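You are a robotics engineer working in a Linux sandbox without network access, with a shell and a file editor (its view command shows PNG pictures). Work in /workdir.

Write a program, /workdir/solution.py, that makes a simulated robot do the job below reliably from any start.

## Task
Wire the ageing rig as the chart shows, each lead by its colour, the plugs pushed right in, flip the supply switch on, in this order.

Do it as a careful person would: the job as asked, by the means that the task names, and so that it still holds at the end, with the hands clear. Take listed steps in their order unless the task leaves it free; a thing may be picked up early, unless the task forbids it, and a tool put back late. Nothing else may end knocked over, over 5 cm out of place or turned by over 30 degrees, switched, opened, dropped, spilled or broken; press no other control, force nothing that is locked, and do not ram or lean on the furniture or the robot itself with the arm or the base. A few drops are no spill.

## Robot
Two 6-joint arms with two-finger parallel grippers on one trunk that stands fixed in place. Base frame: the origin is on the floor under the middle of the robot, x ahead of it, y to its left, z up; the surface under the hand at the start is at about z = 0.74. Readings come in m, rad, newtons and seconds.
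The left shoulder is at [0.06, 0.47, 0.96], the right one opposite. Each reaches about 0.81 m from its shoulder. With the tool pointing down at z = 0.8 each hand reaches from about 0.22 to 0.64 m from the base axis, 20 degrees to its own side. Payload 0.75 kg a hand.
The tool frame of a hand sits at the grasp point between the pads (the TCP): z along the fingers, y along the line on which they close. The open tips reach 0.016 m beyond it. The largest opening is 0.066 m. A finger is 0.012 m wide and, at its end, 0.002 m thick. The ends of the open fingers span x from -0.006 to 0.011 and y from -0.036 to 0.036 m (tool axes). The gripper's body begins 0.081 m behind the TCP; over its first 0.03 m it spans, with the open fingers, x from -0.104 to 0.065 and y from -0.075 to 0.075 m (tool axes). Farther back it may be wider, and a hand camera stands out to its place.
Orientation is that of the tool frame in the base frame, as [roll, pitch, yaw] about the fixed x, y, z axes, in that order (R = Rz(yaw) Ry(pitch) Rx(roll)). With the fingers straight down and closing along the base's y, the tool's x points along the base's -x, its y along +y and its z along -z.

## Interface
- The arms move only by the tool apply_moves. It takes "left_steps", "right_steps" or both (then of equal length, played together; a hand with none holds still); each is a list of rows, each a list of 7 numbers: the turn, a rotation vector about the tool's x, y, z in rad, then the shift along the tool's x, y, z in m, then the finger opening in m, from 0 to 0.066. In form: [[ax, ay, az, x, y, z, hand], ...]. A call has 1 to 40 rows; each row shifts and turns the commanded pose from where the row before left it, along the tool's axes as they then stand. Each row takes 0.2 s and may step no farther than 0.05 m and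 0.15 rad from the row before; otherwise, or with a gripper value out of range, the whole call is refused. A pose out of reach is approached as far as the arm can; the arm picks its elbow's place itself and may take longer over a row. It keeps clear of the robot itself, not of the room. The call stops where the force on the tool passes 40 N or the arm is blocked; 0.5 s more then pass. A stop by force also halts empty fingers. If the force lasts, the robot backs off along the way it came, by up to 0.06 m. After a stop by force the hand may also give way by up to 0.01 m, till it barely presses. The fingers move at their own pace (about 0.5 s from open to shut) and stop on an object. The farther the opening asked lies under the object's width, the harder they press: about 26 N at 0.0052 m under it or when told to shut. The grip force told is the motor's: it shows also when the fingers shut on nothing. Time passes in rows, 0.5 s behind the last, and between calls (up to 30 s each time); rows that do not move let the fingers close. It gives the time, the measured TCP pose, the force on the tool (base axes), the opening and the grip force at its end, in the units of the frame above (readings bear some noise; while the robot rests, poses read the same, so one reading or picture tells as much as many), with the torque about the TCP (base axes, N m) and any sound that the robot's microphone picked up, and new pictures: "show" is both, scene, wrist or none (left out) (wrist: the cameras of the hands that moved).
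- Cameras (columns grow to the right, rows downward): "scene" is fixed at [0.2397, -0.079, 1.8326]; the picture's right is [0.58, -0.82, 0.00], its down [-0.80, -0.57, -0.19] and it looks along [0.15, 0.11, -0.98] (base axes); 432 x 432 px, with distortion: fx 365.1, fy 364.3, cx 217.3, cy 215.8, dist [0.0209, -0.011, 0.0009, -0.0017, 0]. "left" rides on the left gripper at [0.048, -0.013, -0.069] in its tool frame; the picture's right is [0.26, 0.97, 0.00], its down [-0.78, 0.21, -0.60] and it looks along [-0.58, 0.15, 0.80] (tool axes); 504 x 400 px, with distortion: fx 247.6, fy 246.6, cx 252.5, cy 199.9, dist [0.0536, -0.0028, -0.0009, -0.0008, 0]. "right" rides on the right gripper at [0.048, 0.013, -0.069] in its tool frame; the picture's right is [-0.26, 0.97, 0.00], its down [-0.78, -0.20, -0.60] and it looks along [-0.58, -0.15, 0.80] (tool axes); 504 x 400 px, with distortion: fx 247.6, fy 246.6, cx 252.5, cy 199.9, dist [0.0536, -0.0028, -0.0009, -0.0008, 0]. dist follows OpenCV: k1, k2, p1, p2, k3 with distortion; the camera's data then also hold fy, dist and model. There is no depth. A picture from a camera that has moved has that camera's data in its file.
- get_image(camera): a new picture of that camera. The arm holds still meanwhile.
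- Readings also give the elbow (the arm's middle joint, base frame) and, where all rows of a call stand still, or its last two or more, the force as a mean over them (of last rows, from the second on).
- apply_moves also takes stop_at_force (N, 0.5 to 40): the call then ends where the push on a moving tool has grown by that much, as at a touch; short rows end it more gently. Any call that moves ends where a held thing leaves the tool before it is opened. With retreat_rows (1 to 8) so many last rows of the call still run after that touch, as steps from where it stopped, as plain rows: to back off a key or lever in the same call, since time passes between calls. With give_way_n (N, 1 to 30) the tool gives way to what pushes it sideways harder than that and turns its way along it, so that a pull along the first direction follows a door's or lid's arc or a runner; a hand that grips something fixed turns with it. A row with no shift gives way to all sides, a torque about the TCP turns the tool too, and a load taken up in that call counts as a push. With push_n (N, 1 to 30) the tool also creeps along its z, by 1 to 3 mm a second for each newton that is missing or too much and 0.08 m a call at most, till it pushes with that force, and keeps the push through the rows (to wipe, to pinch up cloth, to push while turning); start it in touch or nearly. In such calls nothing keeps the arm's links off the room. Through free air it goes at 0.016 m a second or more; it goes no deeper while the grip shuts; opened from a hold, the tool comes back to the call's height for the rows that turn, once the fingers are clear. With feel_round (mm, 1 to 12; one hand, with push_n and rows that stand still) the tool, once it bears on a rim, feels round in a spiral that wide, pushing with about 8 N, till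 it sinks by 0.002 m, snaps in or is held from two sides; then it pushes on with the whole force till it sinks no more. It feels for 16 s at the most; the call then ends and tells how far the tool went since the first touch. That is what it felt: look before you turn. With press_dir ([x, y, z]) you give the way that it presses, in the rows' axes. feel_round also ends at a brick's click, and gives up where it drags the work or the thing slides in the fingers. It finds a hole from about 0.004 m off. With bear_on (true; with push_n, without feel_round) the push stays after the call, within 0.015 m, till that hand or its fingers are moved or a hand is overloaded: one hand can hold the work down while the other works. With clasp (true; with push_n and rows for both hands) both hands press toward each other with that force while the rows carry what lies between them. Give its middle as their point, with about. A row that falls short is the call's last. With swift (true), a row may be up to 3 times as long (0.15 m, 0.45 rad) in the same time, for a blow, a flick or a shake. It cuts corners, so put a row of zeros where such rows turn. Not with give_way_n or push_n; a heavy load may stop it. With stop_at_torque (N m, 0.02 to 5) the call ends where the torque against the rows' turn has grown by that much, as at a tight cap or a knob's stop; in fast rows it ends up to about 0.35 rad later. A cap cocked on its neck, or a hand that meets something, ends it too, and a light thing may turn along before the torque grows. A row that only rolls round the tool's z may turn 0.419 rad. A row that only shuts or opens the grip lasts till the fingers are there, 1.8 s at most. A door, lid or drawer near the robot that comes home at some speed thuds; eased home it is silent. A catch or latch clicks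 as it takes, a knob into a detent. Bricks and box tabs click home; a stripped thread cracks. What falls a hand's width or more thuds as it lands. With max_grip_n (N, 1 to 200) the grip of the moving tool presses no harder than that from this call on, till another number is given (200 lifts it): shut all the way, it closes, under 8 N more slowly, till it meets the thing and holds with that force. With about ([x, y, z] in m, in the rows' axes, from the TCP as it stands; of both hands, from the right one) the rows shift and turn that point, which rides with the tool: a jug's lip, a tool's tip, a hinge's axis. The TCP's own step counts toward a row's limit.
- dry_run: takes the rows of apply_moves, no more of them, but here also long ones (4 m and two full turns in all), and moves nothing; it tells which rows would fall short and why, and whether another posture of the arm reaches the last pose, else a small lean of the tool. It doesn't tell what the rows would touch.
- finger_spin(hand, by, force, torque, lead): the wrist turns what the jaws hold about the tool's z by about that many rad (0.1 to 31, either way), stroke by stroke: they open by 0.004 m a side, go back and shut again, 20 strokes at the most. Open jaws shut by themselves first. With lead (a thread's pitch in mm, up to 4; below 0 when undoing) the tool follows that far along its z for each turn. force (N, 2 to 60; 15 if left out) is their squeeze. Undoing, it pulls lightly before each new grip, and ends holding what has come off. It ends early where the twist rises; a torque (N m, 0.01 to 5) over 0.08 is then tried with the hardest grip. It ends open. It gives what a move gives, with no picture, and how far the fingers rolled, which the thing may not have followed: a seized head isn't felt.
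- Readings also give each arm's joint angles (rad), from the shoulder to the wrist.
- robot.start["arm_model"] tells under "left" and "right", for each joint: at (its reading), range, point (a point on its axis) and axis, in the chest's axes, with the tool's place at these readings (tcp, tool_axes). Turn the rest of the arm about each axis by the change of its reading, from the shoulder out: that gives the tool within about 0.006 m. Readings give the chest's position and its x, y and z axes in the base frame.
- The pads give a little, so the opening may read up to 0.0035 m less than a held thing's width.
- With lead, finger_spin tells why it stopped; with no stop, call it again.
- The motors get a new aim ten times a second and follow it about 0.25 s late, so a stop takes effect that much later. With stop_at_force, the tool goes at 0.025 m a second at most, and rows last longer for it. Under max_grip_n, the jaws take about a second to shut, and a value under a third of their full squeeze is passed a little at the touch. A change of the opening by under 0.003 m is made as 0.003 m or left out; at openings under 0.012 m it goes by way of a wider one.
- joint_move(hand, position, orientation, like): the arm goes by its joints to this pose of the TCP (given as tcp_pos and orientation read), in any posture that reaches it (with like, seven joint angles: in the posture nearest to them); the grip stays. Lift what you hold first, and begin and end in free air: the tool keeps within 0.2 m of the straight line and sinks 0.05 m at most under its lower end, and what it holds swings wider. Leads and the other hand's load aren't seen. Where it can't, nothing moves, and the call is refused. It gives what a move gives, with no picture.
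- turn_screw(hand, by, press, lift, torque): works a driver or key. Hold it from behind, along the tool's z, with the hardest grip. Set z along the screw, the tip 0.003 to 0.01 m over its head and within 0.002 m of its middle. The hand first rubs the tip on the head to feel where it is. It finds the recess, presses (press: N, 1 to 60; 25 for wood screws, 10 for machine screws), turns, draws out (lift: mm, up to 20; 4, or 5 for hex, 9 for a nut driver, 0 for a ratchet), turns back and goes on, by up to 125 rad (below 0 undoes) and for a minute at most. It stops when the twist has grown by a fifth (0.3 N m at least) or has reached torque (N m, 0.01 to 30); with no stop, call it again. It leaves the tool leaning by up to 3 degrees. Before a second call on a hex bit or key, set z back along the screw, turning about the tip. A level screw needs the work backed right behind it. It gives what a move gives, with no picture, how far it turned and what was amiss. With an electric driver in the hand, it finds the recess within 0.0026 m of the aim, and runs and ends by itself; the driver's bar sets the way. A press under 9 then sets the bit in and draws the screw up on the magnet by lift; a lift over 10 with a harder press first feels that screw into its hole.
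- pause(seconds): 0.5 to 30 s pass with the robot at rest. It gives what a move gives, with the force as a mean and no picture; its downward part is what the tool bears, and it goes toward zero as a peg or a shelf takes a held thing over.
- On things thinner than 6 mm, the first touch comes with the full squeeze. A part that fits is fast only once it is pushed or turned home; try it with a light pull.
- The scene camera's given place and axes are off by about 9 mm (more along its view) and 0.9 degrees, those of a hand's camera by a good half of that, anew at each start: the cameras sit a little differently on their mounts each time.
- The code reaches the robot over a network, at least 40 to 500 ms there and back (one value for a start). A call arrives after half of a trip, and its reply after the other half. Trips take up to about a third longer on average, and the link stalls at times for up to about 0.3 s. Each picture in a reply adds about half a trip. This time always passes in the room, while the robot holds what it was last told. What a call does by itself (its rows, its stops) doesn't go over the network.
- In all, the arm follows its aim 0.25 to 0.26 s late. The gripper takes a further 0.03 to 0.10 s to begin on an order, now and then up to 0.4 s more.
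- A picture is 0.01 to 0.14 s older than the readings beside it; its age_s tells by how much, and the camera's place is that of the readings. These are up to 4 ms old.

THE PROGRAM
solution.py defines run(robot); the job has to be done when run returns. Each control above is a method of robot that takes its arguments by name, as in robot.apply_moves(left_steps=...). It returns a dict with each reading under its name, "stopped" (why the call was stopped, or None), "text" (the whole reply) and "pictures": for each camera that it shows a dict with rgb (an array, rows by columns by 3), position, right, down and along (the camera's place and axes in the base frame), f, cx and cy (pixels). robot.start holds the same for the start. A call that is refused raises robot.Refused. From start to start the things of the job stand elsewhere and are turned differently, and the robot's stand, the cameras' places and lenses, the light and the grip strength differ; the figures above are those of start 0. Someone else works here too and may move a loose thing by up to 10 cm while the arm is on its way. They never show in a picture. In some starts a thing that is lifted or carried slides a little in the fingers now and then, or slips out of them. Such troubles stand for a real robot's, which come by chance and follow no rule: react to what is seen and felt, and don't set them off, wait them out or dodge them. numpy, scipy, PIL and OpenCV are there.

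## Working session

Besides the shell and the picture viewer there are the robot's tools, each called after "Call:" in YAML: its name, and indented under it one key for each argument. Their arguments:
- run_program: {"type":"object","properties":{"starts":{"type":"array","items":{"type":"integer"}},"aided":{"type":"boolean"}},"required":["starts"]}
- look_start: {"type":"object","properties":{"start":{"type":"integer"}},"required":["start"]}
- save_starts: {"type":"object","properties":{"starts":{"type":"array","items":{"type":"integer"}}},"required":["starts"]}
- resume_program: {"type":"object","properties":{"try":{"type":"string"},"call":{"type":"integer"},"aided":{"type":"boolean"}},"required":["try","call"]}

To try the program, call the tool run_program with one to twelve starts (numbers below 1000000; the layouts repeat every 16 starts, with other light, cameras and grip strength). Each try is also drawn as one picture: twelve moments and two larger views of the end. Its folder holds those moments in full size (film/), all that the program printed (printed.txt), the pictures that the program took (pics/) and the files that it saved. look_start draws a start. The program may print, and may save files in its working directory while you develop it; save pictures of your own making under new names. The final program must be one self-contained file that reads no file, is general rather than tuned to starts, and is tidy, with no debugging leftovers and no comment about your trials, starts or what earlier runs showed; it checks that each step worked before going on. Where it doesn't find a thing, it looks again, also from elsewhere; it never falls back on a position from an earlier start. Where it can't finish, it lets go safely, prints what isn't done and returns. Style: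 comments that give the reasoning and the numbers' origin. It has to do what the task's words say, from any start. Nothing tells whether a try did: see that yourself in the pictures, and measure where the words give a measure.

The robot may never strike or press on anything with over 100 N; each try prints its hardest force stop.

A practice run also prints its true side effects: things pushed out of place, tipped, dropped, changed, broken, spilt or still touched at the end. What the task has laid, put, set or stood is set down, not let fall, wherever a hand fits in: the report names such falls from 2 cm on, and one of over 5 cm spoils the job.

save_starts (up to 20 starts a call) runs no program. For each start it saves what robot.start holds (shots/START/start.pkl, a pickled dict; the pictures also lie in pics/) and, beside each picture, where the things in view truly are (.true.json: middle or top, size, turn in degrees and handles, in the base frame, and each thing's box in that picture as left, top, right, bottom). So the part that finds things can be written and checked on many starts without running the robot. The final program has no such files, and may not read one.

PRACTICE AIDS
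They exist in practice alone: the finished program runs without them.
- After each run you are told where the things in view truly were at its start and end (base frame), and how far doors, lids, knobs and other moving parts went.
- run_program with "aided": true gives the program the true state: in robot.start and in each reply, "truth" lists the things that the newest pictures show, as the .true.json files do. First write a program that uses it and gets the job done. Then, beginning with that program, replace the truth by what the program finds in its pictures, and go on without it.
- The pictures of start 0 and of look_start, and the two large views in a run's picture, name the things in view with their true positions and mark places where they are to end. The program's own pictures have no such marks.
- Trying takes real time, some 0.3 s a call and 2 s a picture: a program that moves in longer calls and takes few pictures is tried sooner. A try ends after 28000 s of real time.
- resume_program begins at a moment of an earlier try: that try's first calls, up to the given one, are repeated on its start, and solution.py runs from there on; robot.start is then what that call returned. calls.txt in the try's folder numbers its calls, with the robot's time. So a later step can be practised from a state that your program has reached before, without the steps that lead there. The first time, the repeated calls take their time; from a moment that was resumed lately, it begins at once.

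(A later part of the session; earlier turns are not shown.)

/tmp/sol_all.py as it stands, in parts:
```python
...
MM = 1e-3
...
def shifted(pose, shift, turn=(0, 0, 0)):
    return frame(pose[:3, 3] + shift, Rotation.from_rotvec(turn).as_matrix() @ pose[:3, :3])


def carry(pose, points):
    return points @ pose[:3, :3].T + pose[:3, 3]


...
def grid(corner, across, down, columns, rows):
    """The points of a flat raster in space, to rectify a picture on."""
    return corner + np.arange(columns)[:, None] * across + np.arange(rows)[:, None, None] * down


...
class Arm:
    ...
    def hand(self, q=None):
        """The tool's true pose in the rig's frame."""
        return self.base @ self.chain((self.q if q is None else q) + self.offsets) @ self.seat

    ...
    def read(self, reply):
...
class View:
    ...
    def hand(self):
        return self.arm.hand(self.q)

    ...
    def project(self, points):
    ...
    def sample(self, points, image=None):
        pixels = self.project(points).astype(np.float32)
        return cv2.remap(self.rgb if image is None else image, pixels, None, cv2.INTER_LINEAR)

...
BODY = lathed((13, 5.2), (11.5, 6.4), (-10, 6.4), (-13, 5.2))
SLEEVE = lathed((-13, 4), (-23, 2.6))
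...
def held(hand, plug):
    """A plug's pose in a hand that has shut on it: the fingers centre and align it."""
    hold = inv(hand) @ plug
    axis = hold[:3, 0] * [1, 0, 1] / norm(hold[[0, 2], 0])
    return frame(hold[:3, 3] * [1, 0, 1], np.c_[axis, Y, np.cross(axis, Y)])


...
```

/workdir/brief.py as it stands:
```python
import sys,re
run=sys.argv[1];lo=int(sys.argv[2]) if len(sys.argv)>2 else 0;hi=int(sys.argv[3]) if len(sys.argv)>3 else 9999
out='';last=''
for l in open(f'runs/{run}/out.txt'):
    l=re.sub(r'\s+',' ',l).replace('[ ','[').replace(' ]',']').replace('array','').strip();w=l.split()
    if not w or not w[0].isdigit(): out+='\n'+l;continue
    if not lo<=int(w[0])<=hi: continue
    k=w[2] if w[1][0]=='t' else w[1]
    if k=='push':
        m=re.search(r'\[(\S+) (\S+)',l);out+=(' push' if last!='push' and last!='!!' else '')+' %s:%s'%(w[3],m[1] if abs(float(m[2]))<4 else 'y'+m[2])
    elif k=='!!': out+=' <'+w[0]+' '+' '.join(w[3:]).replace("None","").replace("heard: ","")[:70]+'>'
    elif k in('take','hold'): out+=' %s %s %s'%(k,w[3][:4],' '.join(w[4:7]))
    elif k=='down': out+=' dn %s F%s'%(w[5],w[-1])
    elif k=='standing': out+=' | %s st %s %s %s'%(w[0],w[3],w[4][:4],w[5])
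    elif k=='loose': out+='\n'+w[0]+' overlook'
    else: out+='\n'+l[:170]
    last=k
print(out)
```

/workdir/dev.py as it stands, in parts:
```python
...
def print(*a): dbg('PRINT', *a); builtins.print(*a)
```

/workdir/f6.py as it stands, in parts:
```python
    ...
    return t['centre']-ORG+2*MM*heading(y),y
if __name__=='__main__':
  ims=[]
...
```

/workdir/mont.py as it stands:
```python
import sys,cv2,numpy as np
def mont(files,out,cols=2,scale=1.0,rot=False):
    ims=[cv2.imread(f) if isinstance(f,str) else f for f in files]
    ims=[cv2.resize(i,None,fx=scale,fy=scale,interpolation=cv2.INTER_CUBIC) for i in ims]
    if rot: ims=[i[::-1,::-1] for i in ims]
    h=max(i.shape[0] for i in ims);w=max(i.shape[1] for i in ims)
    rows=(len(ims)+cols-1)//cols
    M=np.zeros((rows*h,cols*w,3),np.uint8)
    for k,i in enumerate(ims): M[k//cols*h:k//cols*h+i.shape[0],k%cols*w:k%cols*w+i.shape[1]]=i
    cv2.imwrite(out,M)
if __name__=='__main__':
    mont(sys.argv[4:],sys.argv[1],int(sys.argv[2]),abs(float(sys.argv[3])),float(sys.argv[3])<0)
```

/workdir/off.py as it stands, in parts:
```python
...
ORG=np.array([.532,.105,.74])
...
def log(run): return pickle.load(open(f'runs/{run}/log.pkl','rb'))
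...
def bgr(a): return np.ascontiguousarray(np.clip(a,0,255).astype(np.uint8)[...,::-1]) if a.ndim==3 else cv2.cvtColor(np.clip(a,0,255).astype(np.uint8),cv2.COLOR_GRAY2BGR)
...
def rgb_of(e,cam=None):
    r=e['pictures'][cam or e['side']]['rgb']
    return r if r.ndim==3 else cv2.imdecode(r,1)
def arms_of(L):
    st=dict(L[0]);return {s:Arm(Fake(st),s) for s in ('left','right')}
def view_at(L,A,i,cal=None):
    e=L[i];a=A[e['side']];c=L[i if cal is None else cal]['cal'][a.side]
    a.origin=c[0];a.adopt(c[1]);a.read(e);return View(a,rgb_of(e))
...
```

View /workdir/v/a.png

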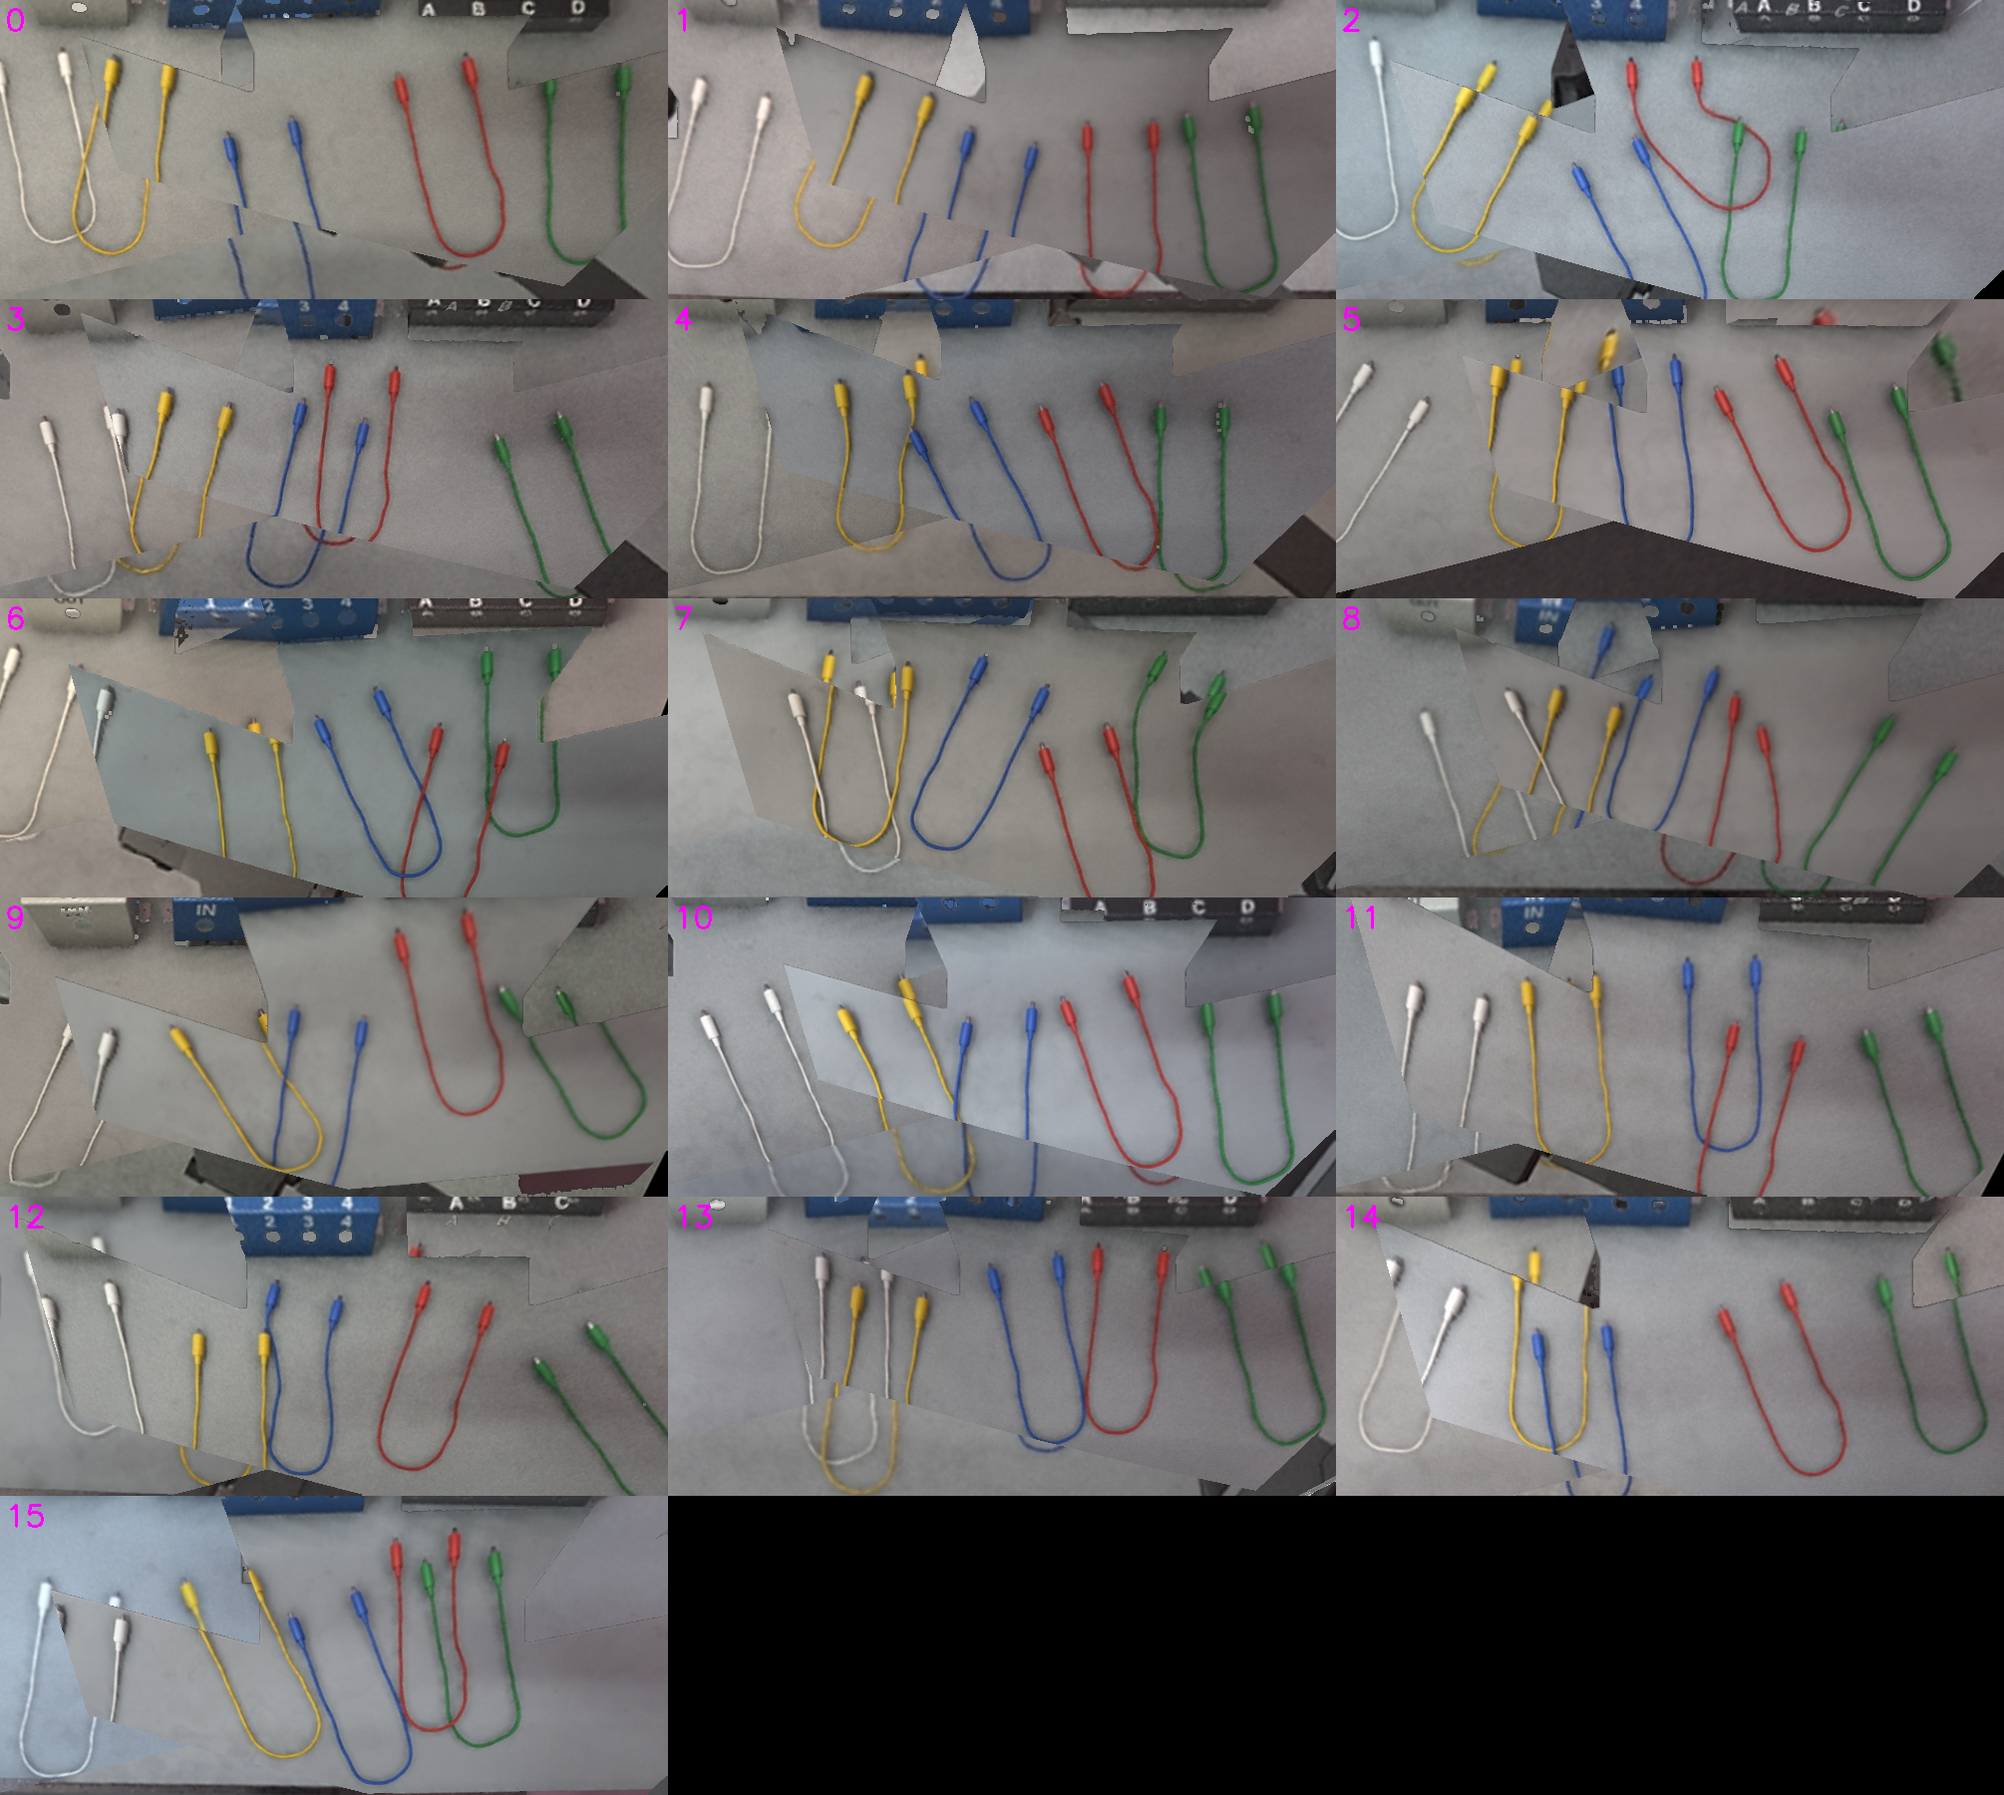

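```bash
cd /workdir && ls runs/009_start7 runs/009_start7/film | head -40; python3 -c "
from off import *
L=log('009_start7')
for i in (377,378,379,380,381,382,383,396,397,400,634,635): print(i,L[i]['right_gripper_width'],L[i]['right_ft_force'],L[i]['right_ft_torque'],L[i]['right_tcp_pos'])
print(L[382]['text'][:600])
"
```

```text
runs/009_start7:
calls.txt
film
film.png
log.pkl
out.txt
pics
printed.txt
solution.py

runs/009_start7/film:
00_0s.png
01_38s.png
02_88s.png
03_125s.png
04_177s.png
05_276s.png
06_386s.png
07_594s.png
08_694s.png
09_815s.png
10_1002s.png
11_1153s.png
377 0.0026 [-6.7, -17.6, 3.8] [0.18, -0.02, 0.11] [0.4347, -0.0042, 0.7639]
378 0.0026 [4.8, -2.5, -2.9] [-0.35, 0.08, 0.02] [0.4291, 0.0042, 0.7657]
379 0.0026 [8.0, -2.5, 3.1] [-0.26, 0.17, -0.05] [0.4273, 0.0072, 0.7641]
380 0.0136 [0.9, -10.4, 0.9] [0.31, -0.12, 0.08] [0.4249, 0.0104, 0.765]
381 0.0148 [18.0, 10.7, -20.1] [0.19, -0.13, 0.14] [0.4269, 0.0009, 0.8196]
382 0.0658 [3.2, 5.4, 1.4] [-0.15, 0.16, -0.04] [0.4087, 0.0119, 0.8253]
383 0.0658 [4.9, -4.6, -0.3] [0.92, 0.36, -0.09] [0.4315, -0.0074, 0.8226]
396 0.0658 [-3.2, -5.9, 0.6] [0.01, -0.01, 0.04] [0.4162, -0.0005, 0.819]
397 0.0658 [-1.3, -2.0, -1.1] [-0.02, -0.03, 0.04] [0.409, 0.005, 0.819]
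400 0.0658 [0.5, -0.2, -0.9] [-0.02, 0.06, -0.07] [0.4098, 0.0044, 0.819]
634 0.0658 [-9.7, -10.1, 3.1] [1.9, -1.55, 0.19] [0.4035, 0.009, 0.8225]
635 0.0658 [-8.7, -11.3, 3.1] [1.88, -1.5, 0.21] [0.4035, 0.009, 0.8225]
clock: 768.5
left_tcp_pos: [0.293, 0.3312, 0.9815]
left_orientation: [3.095, -0.25, 3.127]
left_ft_force: [3.5, -3.1, 0.9]
left_ft_torque: [0.16, 0.17, -0.02]
left_gripper_width: 0.0661
left_gripper_force: 0.0
left_joint angles: [0.485, -0.089, 0.0, 1.962, 0.07, 1.513, 0.452]
left_elbow: [0.0891, 0.4549, 1.2641]
right_tcp_pos: [0.4087, 0.0119, 0.8253]
right_orientation: [-2.977, 0.349, -2.226]
right_ft_force: [3.2, 5.4, 1.4]
right_ft_torque: [-0.15, 0.16, -0.04]
right_gripper_width: 0.0658
right_gripper_force: 0.0
right_joint angles: [1.011, 0.787, 0.0, 1.194, -0.264, 0.846, 0.265]
right_elbow
```

```bash
cd /workdir && python3 -c "
from off import *
L=log('009_start7')
ims=[cv2.imread('runs/009_start7/film/'+n) for n in ('09_815s.png','11_1153s.png')]
print(ims[0].shape)
I=[i for i in range(400,480) if L[i]['pictures'] and 'overlook' in L[i]['tag']][:2]
ims+=[cv2.resize(bgr(rgb_of(L[i])[::-1,::-1]),ims[0].shape[1::-1]) for i in I]
mont(ims,'v/a.png',2,1)"
```

```text
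(400, 640, 3)
```

View /workdir/v/a.png

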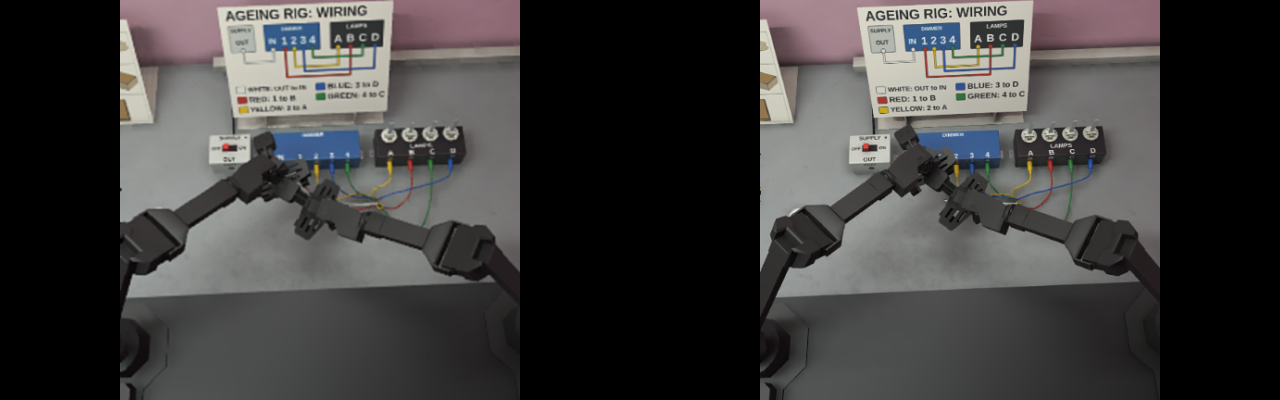

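```bash
cd /workdir && cat > d2.py <<'E'
from off import *
def topview(L,A,i,c,R=.13,n=330):
    v=view_at(L,A,i);k=2*R/n
    P=grid(np.array([c[0]+R,c[1]+R,.008]),-k*Y,-k*X,n,n)
    return bgr(v.sample(P))
if __name__=='__main__':
  ims=[]
  for run in sys.argv[1:]:
    L=log(run);A=arms_of(L);o=[]
    lines=[l.split() for l in open(f'runs/{run}/out.txt')]
    asides={int(w[0]):w for w in lines if len(w)>2 and w[2]=='aside'}
    con={int(w[0]):w for w in lines if len(w)>2 and w[2]=='connect'}
    last=None
    for i,w in con.items():
        o.append(w[3]+('*' if i in asides else ''))
        if i in asides and w[3] not in('IN','OUT') :
            im=topview(L,A,i-1,L[i]['around']['plug'][:3,3]);cv2.putText(im,f"{run[9:]}:{i} {w[3]} {'T' if '0.0007' in asides[i][3] else 'P'}",(5,20),0,.6,(255,0,255),2);ims.append(im)
    print(run,*o[:30])
  mont(ims,'v/a.png',6,1)
E
python3 d2.py 009_start{1,2,4,5,7,8,12,14}
```

```text
009_start1 2 3 C B 4 A* A* A* A 1 A D OUT IN
009_start2 C 2 3* 3* 3 B D 4 A 1* 1* 1 OUT IN* IN
009_start4 B C 3* 3 2 A* A* A 1* 1* 1* 1* 1* 4* 4 1* 1 1* 1* 1 D* D OUT IN
009_start5 3 B C 2 A* A 1* 1* 1 4 D OUT IN IN
009_start7 3 2 4 B C* C A* A 1* 1* 1 D* D* D* D* D* D* D IN OUT IN* IN* OUT* IN* OUT* IN* OUT* IN* OUT* IN*
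009_start8 3* 3 2 B C 2 1* 1 D 4* 4 A* A* A IN OUT IN IN IN IN IN IN IN IN IN IN IN IN IN IN
009_start12 3 B C 2 2* 2* 2 A* A* A D 4* 4 1 OUT IN IN IN
009_start14 B C 2 3 4 1* 1* 1 A* A* A* A* A D* D OUT IN
```

View /workdir/v/a.png

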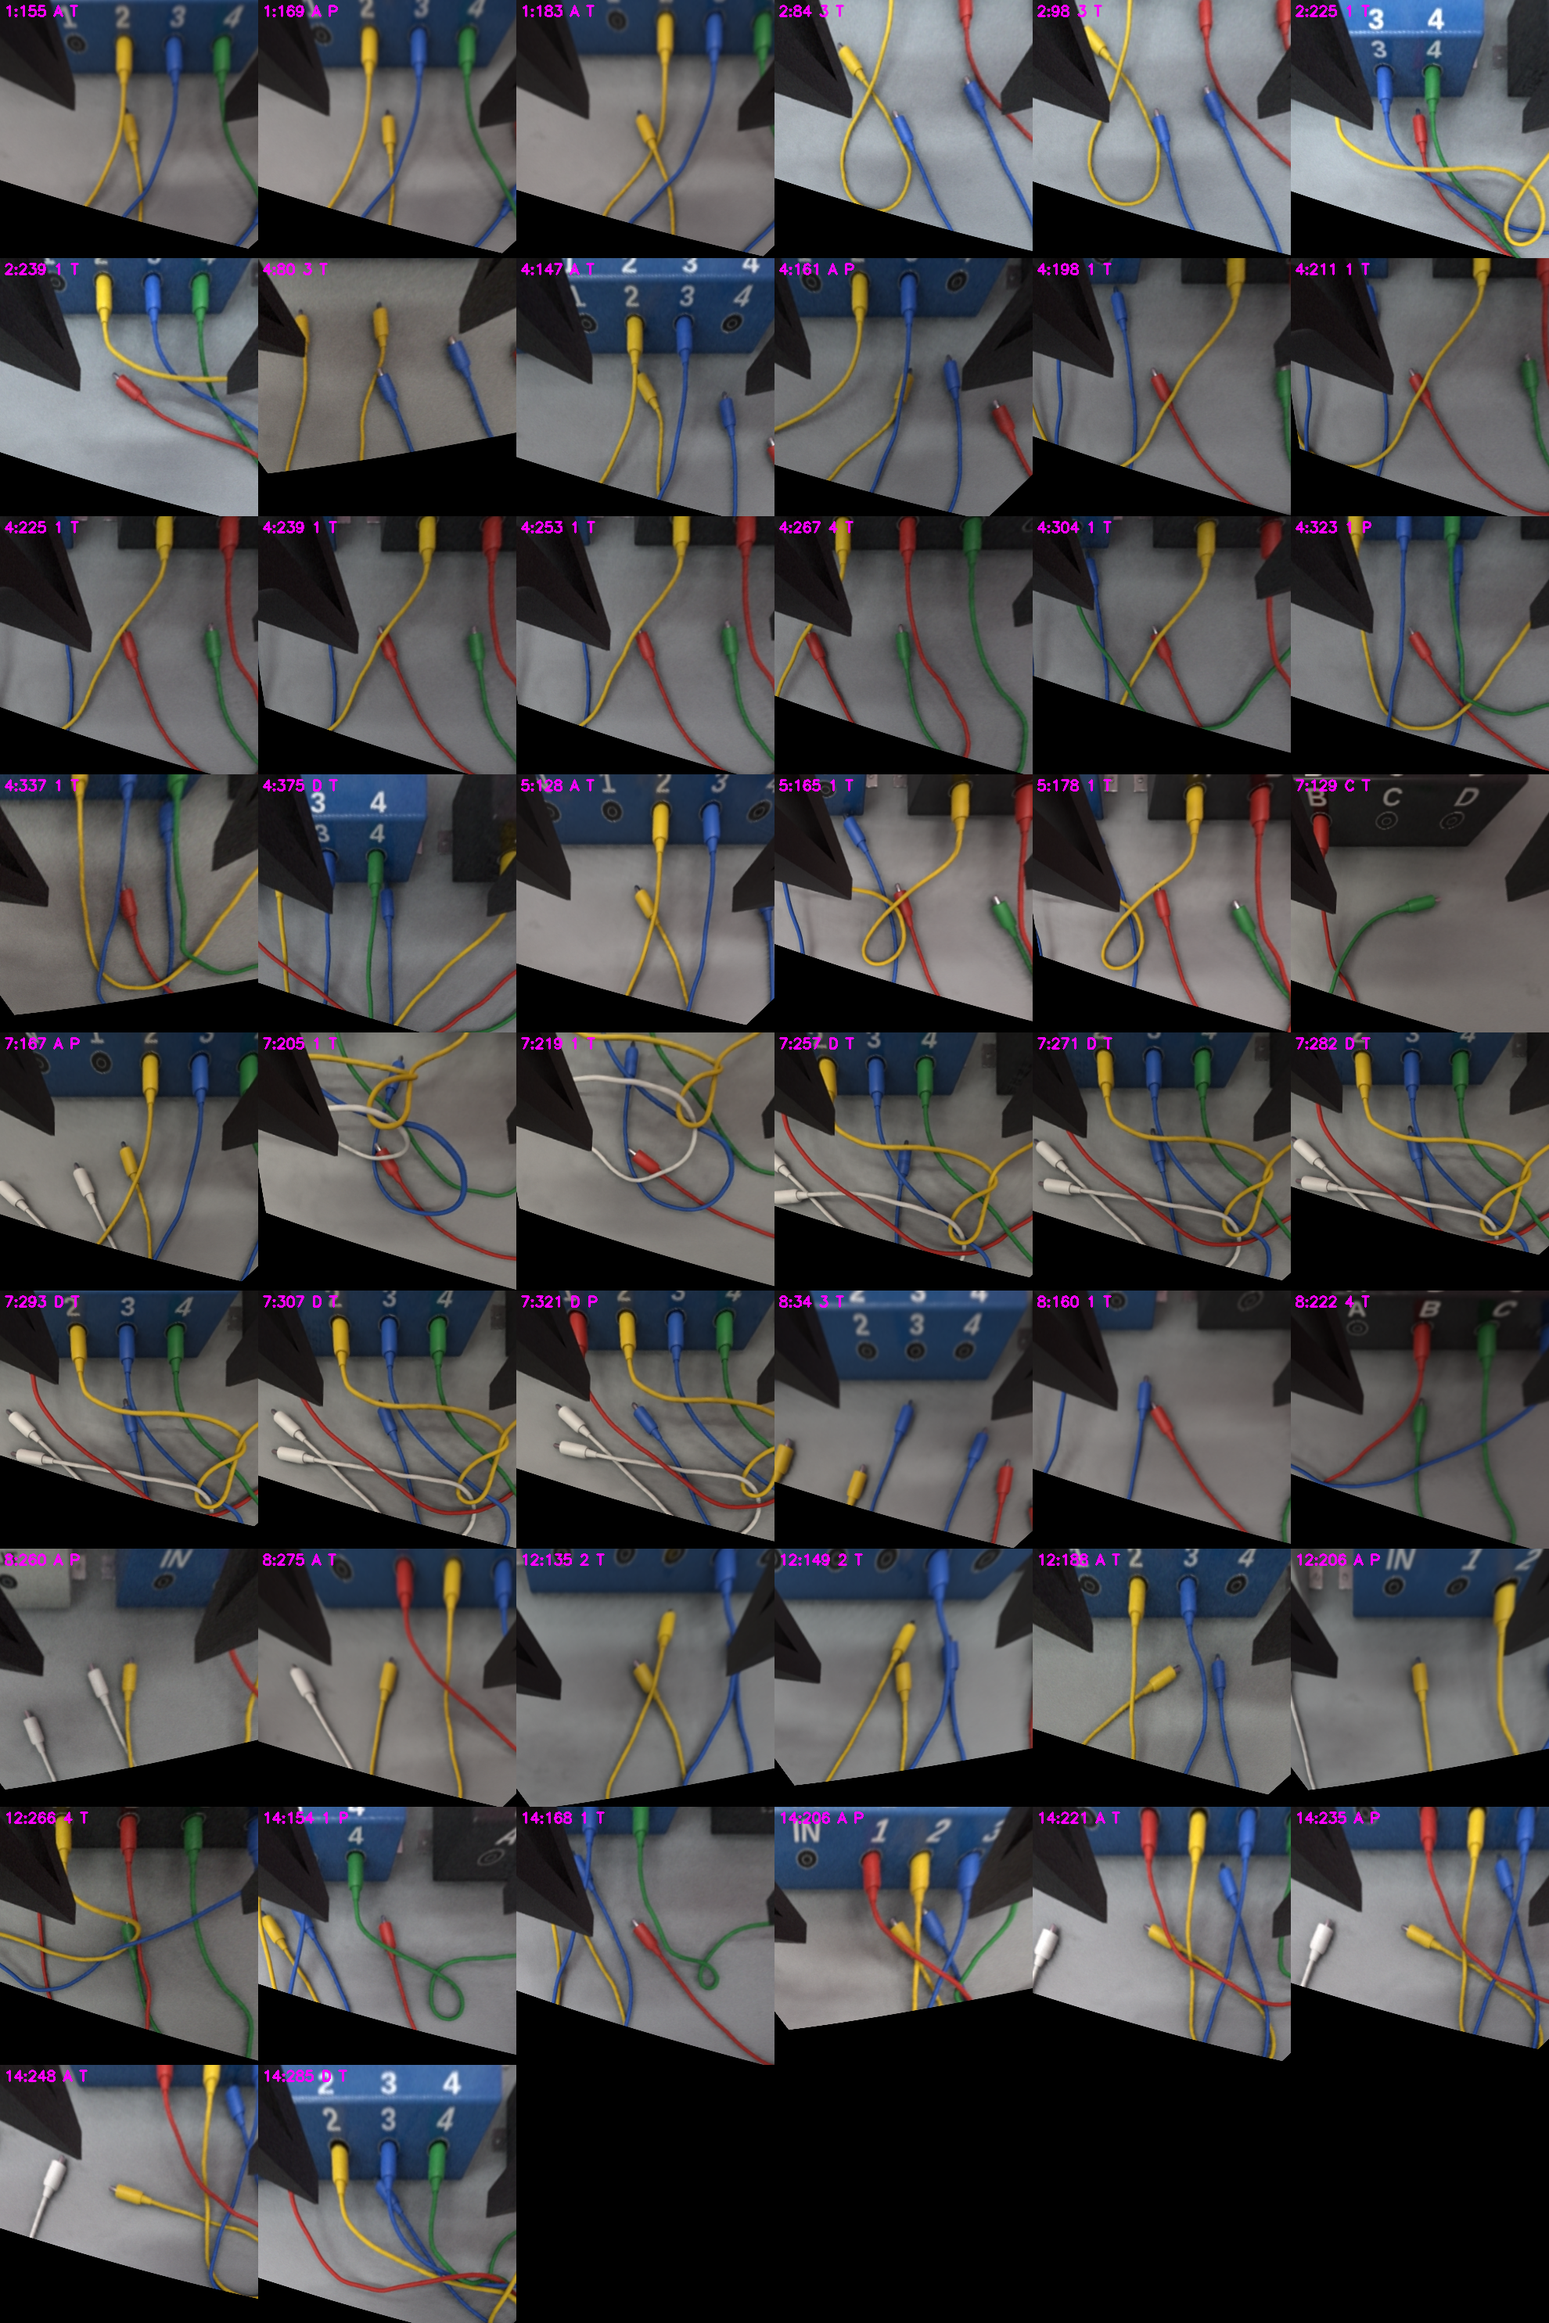

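```bash
cd /workdir && cat > d3.py <<'E'
from off import *
import re
num=lambda s:[float(x) for x in re.findall(r'-?\d+\.?\d*',s)]
for run in sys.argv[1:]:
    lines=[l for l in open(f'runs/{run}/out.txt') if ' connect ' in l or ' aside ' in l]
    for a,b,c in zip(lines,lines[1:],lines[2:]):
        if ' aside ' in b and a.split()[3]==c.split()[3] and a.split()[3] not in('IN','OUT'):
            p=num(a[a.index('['):]);q=num(c[c.index('['):]);m=num(b[b.index('['):])
            print(run[9:],a.split()[0],a.split()[3],'T%2.0f'%(1e3*np.hypot(*m[:2])),'want',np.round((np.array(m[6:8])-p[:2])*1e3),round(m[9]-p[3]),'miss',np.round((np.array(q[:2])-m[6:8])*1e3),round(q[3]-m[9]),'open',round(q[5]*1e3))
E
python3 d3.py 009_start{1,2,4,5,8,12,14}
```

```text
1 155 A T34 want [-10. -10.] -13 miss [ 3. -1.] 2 open 2
1 169 A T 0 want [-18.  31.] -2 miss [5. 2.] 23 open 14
1 183 A T34 want [-5. 28.] -3 miss [ 0. -4.] 9 open 24
2 84 3 T47 want [ 10. -16.] -4 miss [ 0. -3.] -5 open 7
2 98 3 T40 want [ 15. -12.] 5 miss [-1.  2.] 0 open 24
2 225 1 T100 want [-64.  59.] 52 miss [21. -8.] -11 open 3
2 239 1 T33 want [-21.   8.] 11 miss [ 0. -1.] -3 open 24
4 80 3 T34 want [ -8. -14.] -23 miss [1. 3.] 10 open 24
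4 147 A T33 want [-46.  -6.] -49 miss [  9. -27.] 1 open -5
4 161 A T 0 want [ -9. -18.] 19 miss [ 4. -6.] -10 open 24
4 198 1 T34 want [-22. -36.] -26 miss [15. 28.] 28 open -5
4 211 1 T34 want [  0. -43.] -28 miss [13. 19.] 19 open 4
4 225 1 T34 want [-13. -19.] -19 miss [16. 24.] 23 open -4
4 239 1 T33 want [-16. -24.] -23 miss [10. 19.] 21 open 10
4 267 4 T46 want [-15.  22.] 11 miss [2. 2.] 2 open 24
4 304 1 T34 want [-14.  98.] -23 miss [ 4. 14.] 31 open 13
4 323 1 T 0 want [-4.  1.] -32 miss [3. 2.] 13 open 14
4 337 1 T34 want [-33. -17.] -13 miss [-2. 14.] 21 open 24
4 375 D T34 want [-45. -22.] -4 miss [ 0. -2.] -2 open 24
5 128 A T53 want [-5. 19.] 10 miss [ 6. -6.] -3 open 24
5 165 1 T46 want [ -7. -35.] -18 miss [12. 16.] 14 open 3
5 178 1 T34 want [-12. -16.] 6 miss [2. 3.] -1 open 24
8 34 3 T34 want [-27.  18.] 19 miss [ 0. -4.] -8 open 24
8 160 1 T34 want [  9. -21.] -31 miss [2. 5.] 12 open 24
8 222 4 T33 want [  2. -21.] 3 miss [3. 3.] -3 open 24
8 260 A T 0 want [-11. -57.] 24 miss [9. 2.] -31 open 13
8 275 A T87 want [-54.  -2.] 11 miss [ 1. 25.] 9 open 24
12 135 2 T34 want [  6. -42.] -30 miss [ 1. -2.] 4 open 16
12 149 2 T33 want [-46.   2.] -24 miss [ 1. -3.] 1 open 24
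12 188 A T56 want [-49.  -9.] -6 miss [50. 92.] 67 open 24
12 206 A T 0 want [ -5. -17.] 13 miss [0. 1.] -15 open 24
12 266 4 T102 want [-53.  11.] 9 miss [0. 7.] 7 open 24
14 154 1 T 0 want [-57.  13.] -13 miss [8. 8.] 38 open -4
14 168 1 T53 want [ 22. -38.] -38 miss [ 3. 10.] 19 open 24
14 206 A T 0 want [-48.  32.] -11 miss [13.  4.] 40 open -4
14 221 A T57 want [-13.  26.] 0 miss [ 8. -9.] 1 open 13
14 235 A T 0 want [-23.  24.] -1 miss [1. 0.] 11 open 14
14 248 A T34 want [ 29. -15.] -31 miss [-2.  4.] 17 open 24
14 285 D T34 want [-51. -78.] -16 miss [ 48. -16.] -28 open 24
```

```bash
cd /workdir && for s in 1 2 4 5 8 12 14; do python3 brief.py 009_start$s | grep -E "connect (IN|OUT) .*hold|PRINT.*(isn't|hole|sit)|knob" | sed -e 's/take.*hold/hold/' | cut -c1-330 | sed "s/^/$s: /"; done; cat f9.py | head -40
```

```text
1: 222 PRINT yellow lead to A: the plug isn't in socket A
1: 294 t575 connect OUT left [-0.089 0.176 0.007] -12.4065 0.5758 0.024 10 hold 0.39 [0.8 0.4 0.9 push 1.5:-8. 5:-6.6 10:-3.6 <309  ['snap']> 15:1.3 | 313 st OUT 0.78 [1.7
1: 319 t623 connect IN left [-0.082 0.077 0.007] -5.7885 0.5935 0.024 10 hold 0.56 [1.5 0.2 2.3 push 1.5:-8. 5:-6.6 10:-4.1 15:-2.9 <335  ['snap']> 19:1.3 | 339 st IN 0.83 [0.9 | 341 st D 0.47 [1.7 | 342 st C 0.46 [1.4 | 343 st B 0.48 [1.4 | 344 st A 0.45 [1.5 | 345 st 4 0.61 [1.5 | 346 st 3 0.37 [0.6 | 348 st 2 0.53 [0.9 | 349 st 
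1: 352 t691 knob [492.5]
1: 352 t691 knob [0.043 0.143 0.08] push 1:y-4.9 2:y-6.3 3:y-13.8 <362  ['click']> 4:y-20.5
1: 364 t708 knob [484.]
1: 364 t708 knob [0.043 0.127 0.08]
2: 275 t462 connect OUT left [-0.065 0.228 0.007] 7.7992 0.5963 0.024 10 hold 0.38 [0.7 0.3 0.8 push 1.5:-8.8 5:-6.5 10:-5.2 15:-3.3 <292  ['snap']> 19:0.9 | 296 st OUT 0.78 [1.
2: 313 t518 connect IN left [-0.057 0.152 0.007] 15.1994 0.49 0.0172 14 hold 0.55 [1.8 -0.1 3.4 push 1.5:-7.8 5:-6.4 10:-4.9 15:-4.4 19:-3.6 <330 stopped in row 3 (left hand): the force on the tool passed its limit a> 22:-3.7 | 334 st IN 0.79 [-4.6 push 5:-4.1 10:-3.6 15:-3.3 19:-2.4 <344  ['snap', 'stops so far: 1, the hardest at 
2: 361 t595 knob [501.8]
2: 361 t595 knob [0.042 0.143 0.08] push 1:y-5.1 2:y-5.3 3:y-9.2 <371  ['click', 'stops so far: 1, the hardest at 40 N']> 4:y-18.
2: 373 t609 knob [494.2]
2: 373 t609 knob [0.042 0.129 0.08]
4: 417 t754 connect OUT left [-0.1 0.166 0.007] -6.4628 0.6302 0.024 11 hold 0.43 [0.8 0.5 1.6 push 1.5:-8.5 5:-7.4 10:-5.1 15:-3.4 <434  ['snap']> 19:0.7 | 438 st OUT 0.77 [0.9
4: 441 t792 connect IN left [-0.085 0.066 0.007] -9.3347 0.6166 0.024 14 hold 0.55 [0.7 0.4 2.3 push 1.5:-8. 5:-6.1 10:-4.4 15:-3.8 19:-3.1 22:-2.8 <459 stopped in row 2 (left hand): the force on the tool passed its limit a> 23:-2.7 | 463 st IN 0.80 [-3.3 push 5:-4.7 10:-4.6 15:-3.9 19:-3.6 <474  ['snap', 'stops so far: 1, the hard
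4: 491 t875 knob [502.]
4: 491 t875 knob [0.042 0.143 0.08] push 1:y-4.3 2:y-6.3 <500  ['click', 'stops so far: 1, the hardest at 40 N']> 3:y-14.4
4: 502 t889 knob [484.5]
4: 502 t889 knob [0.042 0.133 0.08] push 1:y-4.5 2:y-6. 3:y-10.3 4:y-10.7 5:y-10.8 6:y-11. 8:y-11.5 12:y-11.9
4: 518 t910 knob [497.]
4: 518 t910 knob [0.042 0.127 0.08]
5: 283 t510 connect OUT left [-0.062 0.184 0.007] -33.6623 0.5932 0.024 11 hold 0.40 [1.2 0.2 1.1 push 1.5:-8.6 5:-6.1 10:-3.5 15:-1.6 <299  ['snap', 'stops so far: 1, the hardest at 40 N']> 19:2.5 | 303 st OUT 0.81 [1.1
5: 306 t550 connect IN left [-0.094 0.097 0.007] -12.7793 0.5881 0.024 14 hold 0.50 [2.1 -0.5 2.5 push 1.5:-6.1 5:-3.7 10:-2.8 15:-2.3 19:-2. 22:-1.9 23:-1.8 18:-1.7 22:-1.1 | 331 st IN 0.12 [4.9
5: 331 PRINT white lead to IN: the plug isn't in socket IN
5: 337 t607 connect IN left [-0.026 -0.005 0.007] -14.1621 0.6979 0.024 10 hold 0.40 [2.2 -0.1 1.1 push 1.5:-6.7 5:-4.4 10:-1.9 15:-0.5 19:0.4 <355  ['snap', 'stops so far: 1, the hardest at 40 N']> 22:3.7 | 359 st IN 0.83 [1.2 | 361 st D 0.53 [1.6 | 362 st C 0.53 [1.7 | 363 st B 0.51 [1.3 | 364 st A 0.50 [1.4 | 365 st 4 0.60 [1.2 
5: 372 t672 knob [497.5]
5: 372 t672 knob [0.042 0.143 0.08] push 1:y-4.2 2:y-9.9 <381  ['click', 'stops so far: 1, the hardest at 40 N']> 3:y-18.4
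5: 383 t687 knob [489.2]
5: 383 t687 knob [0.042 0.128 0.08]
8: 317 t588 connect IN left [-0.161 0.043 0.007] 81.8839 0.514 0.024 11 hold 0.55 [-0.2 0.5 1.4 push 1.5:-8.7 5:-7.2 10:-7. 15:-6.8 19:-5.3 22:-4.5 23:-3.4 18:-2.4 22:-1.3 | 341 st IN 0.13 [-8.8
8: 341 PRINT white lead to IN: the plug isn't in socket IN
8: 344 t637 connect OUT left [-0.089 0.037 0.007] 87.7026 0.5244 0.024 0 hold 0.45 [0.1 0.6 0.2 push 1.5:-8.9 5:-6.2 10:-3.6 15:-2.1 <361  ['snap']> 19:2.1 | 365 st OUT 0.73 [0.8
12: 132 PRINT yellow lead to 2: the plug isn't in socket 2
12: 327 t525 connect OUT left [-0.071 0.184 0.007] 13.614 0.6146 0.024 9 hold 0.43 [0.3 0.5 0.5 push 1.5:-8.6 5:-5.9 10:-4.1 15:-2.2 <344  ['snap']> 19:1.6 | 348 st OUT 0.77 [0.7
12: 351 t558 connect IN left [-0.051 0.105 0.007] 18.5067 0.648 0.024 10 hold 0.51 [0.1 0.4 1.2 push 1.5:y4.1 5:-7.4 10:-7.4 15:-7.2 19:-7.1 22:-7. <370 stopped in row 3 (left hand): the force on the tool passed its limit a> 23:-6.8
12: 377 PRINT white lead to IN: the pin didn't find its hole
12: 380 t598 connect IN left [-0.05 0.104 0.007] 21.529 0.6515 0.024 11 hold 0.50 [0.3 0.4 1.2 push 1.5:y4.2 5:-7.6 10:-7.5 15:-7.4 19:-7.3 22:-7.3 23:-7. 18:-7. 22:-6.9
12: 408 PRINT white lead to IN: the pin didn't find its hole
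12: 411 t645 connect IN left [-0.047 0.103 0.007] 23.5053 0.6476 0.024 12 hold 0.50 [0.9 0.3 1.7 push 1.5:-8. 5:-6.4 10:-4.4 15:-2.8 <428  ['snap', 'stops so far: 1, the hardest at 40 N']> 19:1.5 | 432 st IN 0.82 [0.5 | 434 st D 0.55 [1.5 | 435 st C 0.52 [1.4 | 436 st B 0.54 [1.6 | 437 st A 0.48 [1.6 | 438 st 4 0.61 [1.2 | 439 st 3 
12: 460 t719 knob [518.5]
12: 460 t719 knob [0.042 0.144 0.08] push 1:y-4.9 2:y-9.3 3:y-14.8 <470  ['click', 'stops so far: 2, the hardest at 40 N']> 4:y-21.
12: 472 t732 knob [502.8]
12: 472 t732 knob [0.042 0.127 0.08]
14: 326 t530 connect OUT left [-0.063 0.13 0.007] -22.7838 0.5931 0.024 11 hold 0.42 [0.3 0.5 1.9 push 1.5:-8.6 5:-7.1 10:-5.2 15:-3.8 <342  ['snap']> 19:0.8 | 346 st OUT 0.76 [0.9
14: 349 t563 connect IN left [-0.093 0.055 0.007] -13.7325 0.5673 0.024 7 hold 0.52 [1.7 0.4 2.3 push 1.5:-9.3 5:-7.6 10:-5.3 15:-4.2 19:-3.2 22:-2. 23:-2. 18:-1.6 22:-0.2 | 374 st IN 0.79 [-1. | 376 st D 0.52 [1.6 | 377 st C 0.49 [1.3 | 378 st B 0.54 [1.3 | 379 st A 0.48 [1.5 | 380 st 4 0.56 [-1.7 | 381 st 3 0.37 [0.7 | 383 st 2 0.
14: 387 t626 knob [479.8]
14: 387 t626 knob [0.042 0.142 0.08] push 1:y-6.1 2:y-8. 3:y-12.8 <396  ['click']> 4:y-21.
14: 398 t639 knob [468.2]
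14: 398 t639 knob [0.043 0.126 0.08]
from f7 import *
import off
D=pickle.load(open('fitset.pkl','rb'))
def mk(d):
    v=View.__new__(View);v.__dict__.update(d);a=Arm.__new__(Arm);a.__dict__.update(d['arm']);v.arm=a;v.rgb=v.rgb.astype(np.float32);return v
def ev(show=False,sp=(1,.4,2,0,2,1)):
  R=[];ims=[]
  for d in D:
    if (d['s'],d['i']) in ((5,129),(2,114),(6,186),(6,161),(5,106)): continue
    V=[mk(x) for x in d['v']];col=d['col'];T=d['T'];r=[col=='white']
    n=None
    for v in V[:2]:
        S=LeadView(v);p,k=off.fit_plug([S],col,T@twist([.002,-.002,0,0,0,.1]),(2,2,0,0,0,8));g=inv(T)@p;r+=[*g[:2,3]*1e3,bearing(g[:3,0]),k]
    h=d['h'];yaw=bearing(h[:3,1])-90
    G=inv(h)@lying(p[:3,3],yaw);G[1,3]=0;Tr=frame(d['C'],G[:3,:3])
    for v in V[2:]:
        S=LeadView(v);p,k=off.fit_plug([S],col,v.hand@G,sp);g=inv(v.hand@Tr)@p
        r+=[*carry(g,.02*X)*1e3-[20,0,0],np.degrees(g[2,0]),k]
        ims.append(draw(v,[v.hand@Tr,p]))
    R.append(r)
  R=np.array(R)
  np.set_printoptions(precision=2,suppress=True,linewidth=200)
  for w in (0,1): print('mean',R[R[:,0]==w,1:].mean(0));print('sd  ',R[R[:,0]==w,1:].std(0))
  return R,ims
if __name__=='__main__':
  R,ims=ev();mont([ims[2*k+j] for k in range(len(R)) if R[k,0] for j in (0,1)]+ims[:12],'v/b.png',8,1.1)
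```

```bash
cd /workdir && cat > d4.py <<'E'
from off import *
import re
num=lambda s:[float(x) for x in re.findall(r'-?\d+\.?\d*',s)]
def crop(v,poses,R=60,k=3):
    c=v.project(poses[0][:3,3]).round().astype(int)
    im=cv2.resize(bgr(v.rgb[c[1]-R:c[1]+R,c[0]-R:c[0]+R]),None,fx=k,fy=k,interpolation=cv2.INTER_CUBIC)
    for p,col in zip(poses,((0,255,0),(255,0,255),(0,255,255))):
        for part in (BODY,SLEEVE):
            px=(v.project(carry(p,part))-c+R+.5)*k-.5
            cv2.polylines(im,[cv2.convexHull(px.round().astype(np.int32))],True,col)
    return im[::-1,::-1].copy()
def holds(run):
    """(call, socket, colour, view, prior plug, truth middle)"""
    L=log(run);A=arms_of(L);CH=dict(zip('OUT IN 1 2 3 4 A B C D'.split(),'white white red yellow blue green yellow red green blue'.split()))
    for l in open(f'runs/{run}/out.txt'):
        w=l.split()
        if len(w)<3: continue
        if w[2]=='connect': so=w[3];plug=L[int(w[0])]['around']['plug']
        if w[2]=='take': g=np.array(num(l[l.index('['):]))/1e3;seen=shifted(plug,g[:3],g[3:])
        if w[2]=='down': j=int(w[0])+1
        if w[2]=='hold':
            i=int(w[0]);v=view_at(L,A,i);a=v.arm;a.read(L[j]);hold=held(a.hand(),shifted(seen,.5*MM*Z));pr=v.hand@hold
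            T=min((t['centre']-ORG for t in L[i]['truth'] if t['name'].endswith('plug')),key=lambda c:norm(c-pr[:3,3]))+.002*X
            yield i,so,CH[so],v,pr,T,np.array(num(l[l.index('['):]))
if __name__=='__main__':
  ims=[];R={}
  for run in sys.argv[1:]:
    for i,so,col,v,pr,T,s in holds(run):
        R.setdefault(so,[]).append([*(T-pr[:3,3])*1e3,*(pr[:3,3]-T)*1e3+s[:3],s[4]])
        if so=='IN' or so=='OUT' and run[-1] in '24':
            im=crop(v,[pr,shifted(pr,s[:3]/1e3,s[3:]/1e3)]);cv2.putText(im,f'{run[9:]}:{i} {so}',(5,20),0,.6,(0,255,255),2);ims.append(im)
            if so=='IN':print(run,i,np.round(R[so][-1],1))
  for k,r in R.items(): print(k,'truth-prior, fit-truth, pitch',np.median(r,0).round(1),np.std(r,0).round(1))
  mont(ims,'v/a.png',5,1)
E
python3 d4.py 009_start{1,2,4,5,8,12,14}
```

```text
Traceback (most recent call last):
  File "/workdir/d4.py", line 31, in <module>
    im=crop(v,[pr,shifted(pr,s[:3]/1e3,s[3:]/1e3)]);cv2.putText(im,f'{run[9:]}:{i} {so}',(5,20),0,.6,(0,255,255),2);ims.append(im)
                  ~~~~~~~^^^^^^^^^^^^^^^^^^^^^^^^
  File "/tmp/sol_all.py", line 71, in shifted
    return frame(pose[:3, 3] + shift, Rotation.from_rotvec(turn).as_matrix() @ pose[:3, :3])
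                                      ~~~~~~~~~~~~~~~~~~~~^^^^^^
  File "scipy/spatial/transform/_rotation.pyx", line 1280, in scipy.spatial.transform._rotation.Rotation.from_rotvec
ValueError: Expected `rot_vec` to have shape (3,) or (N, 3), got (4,)
```

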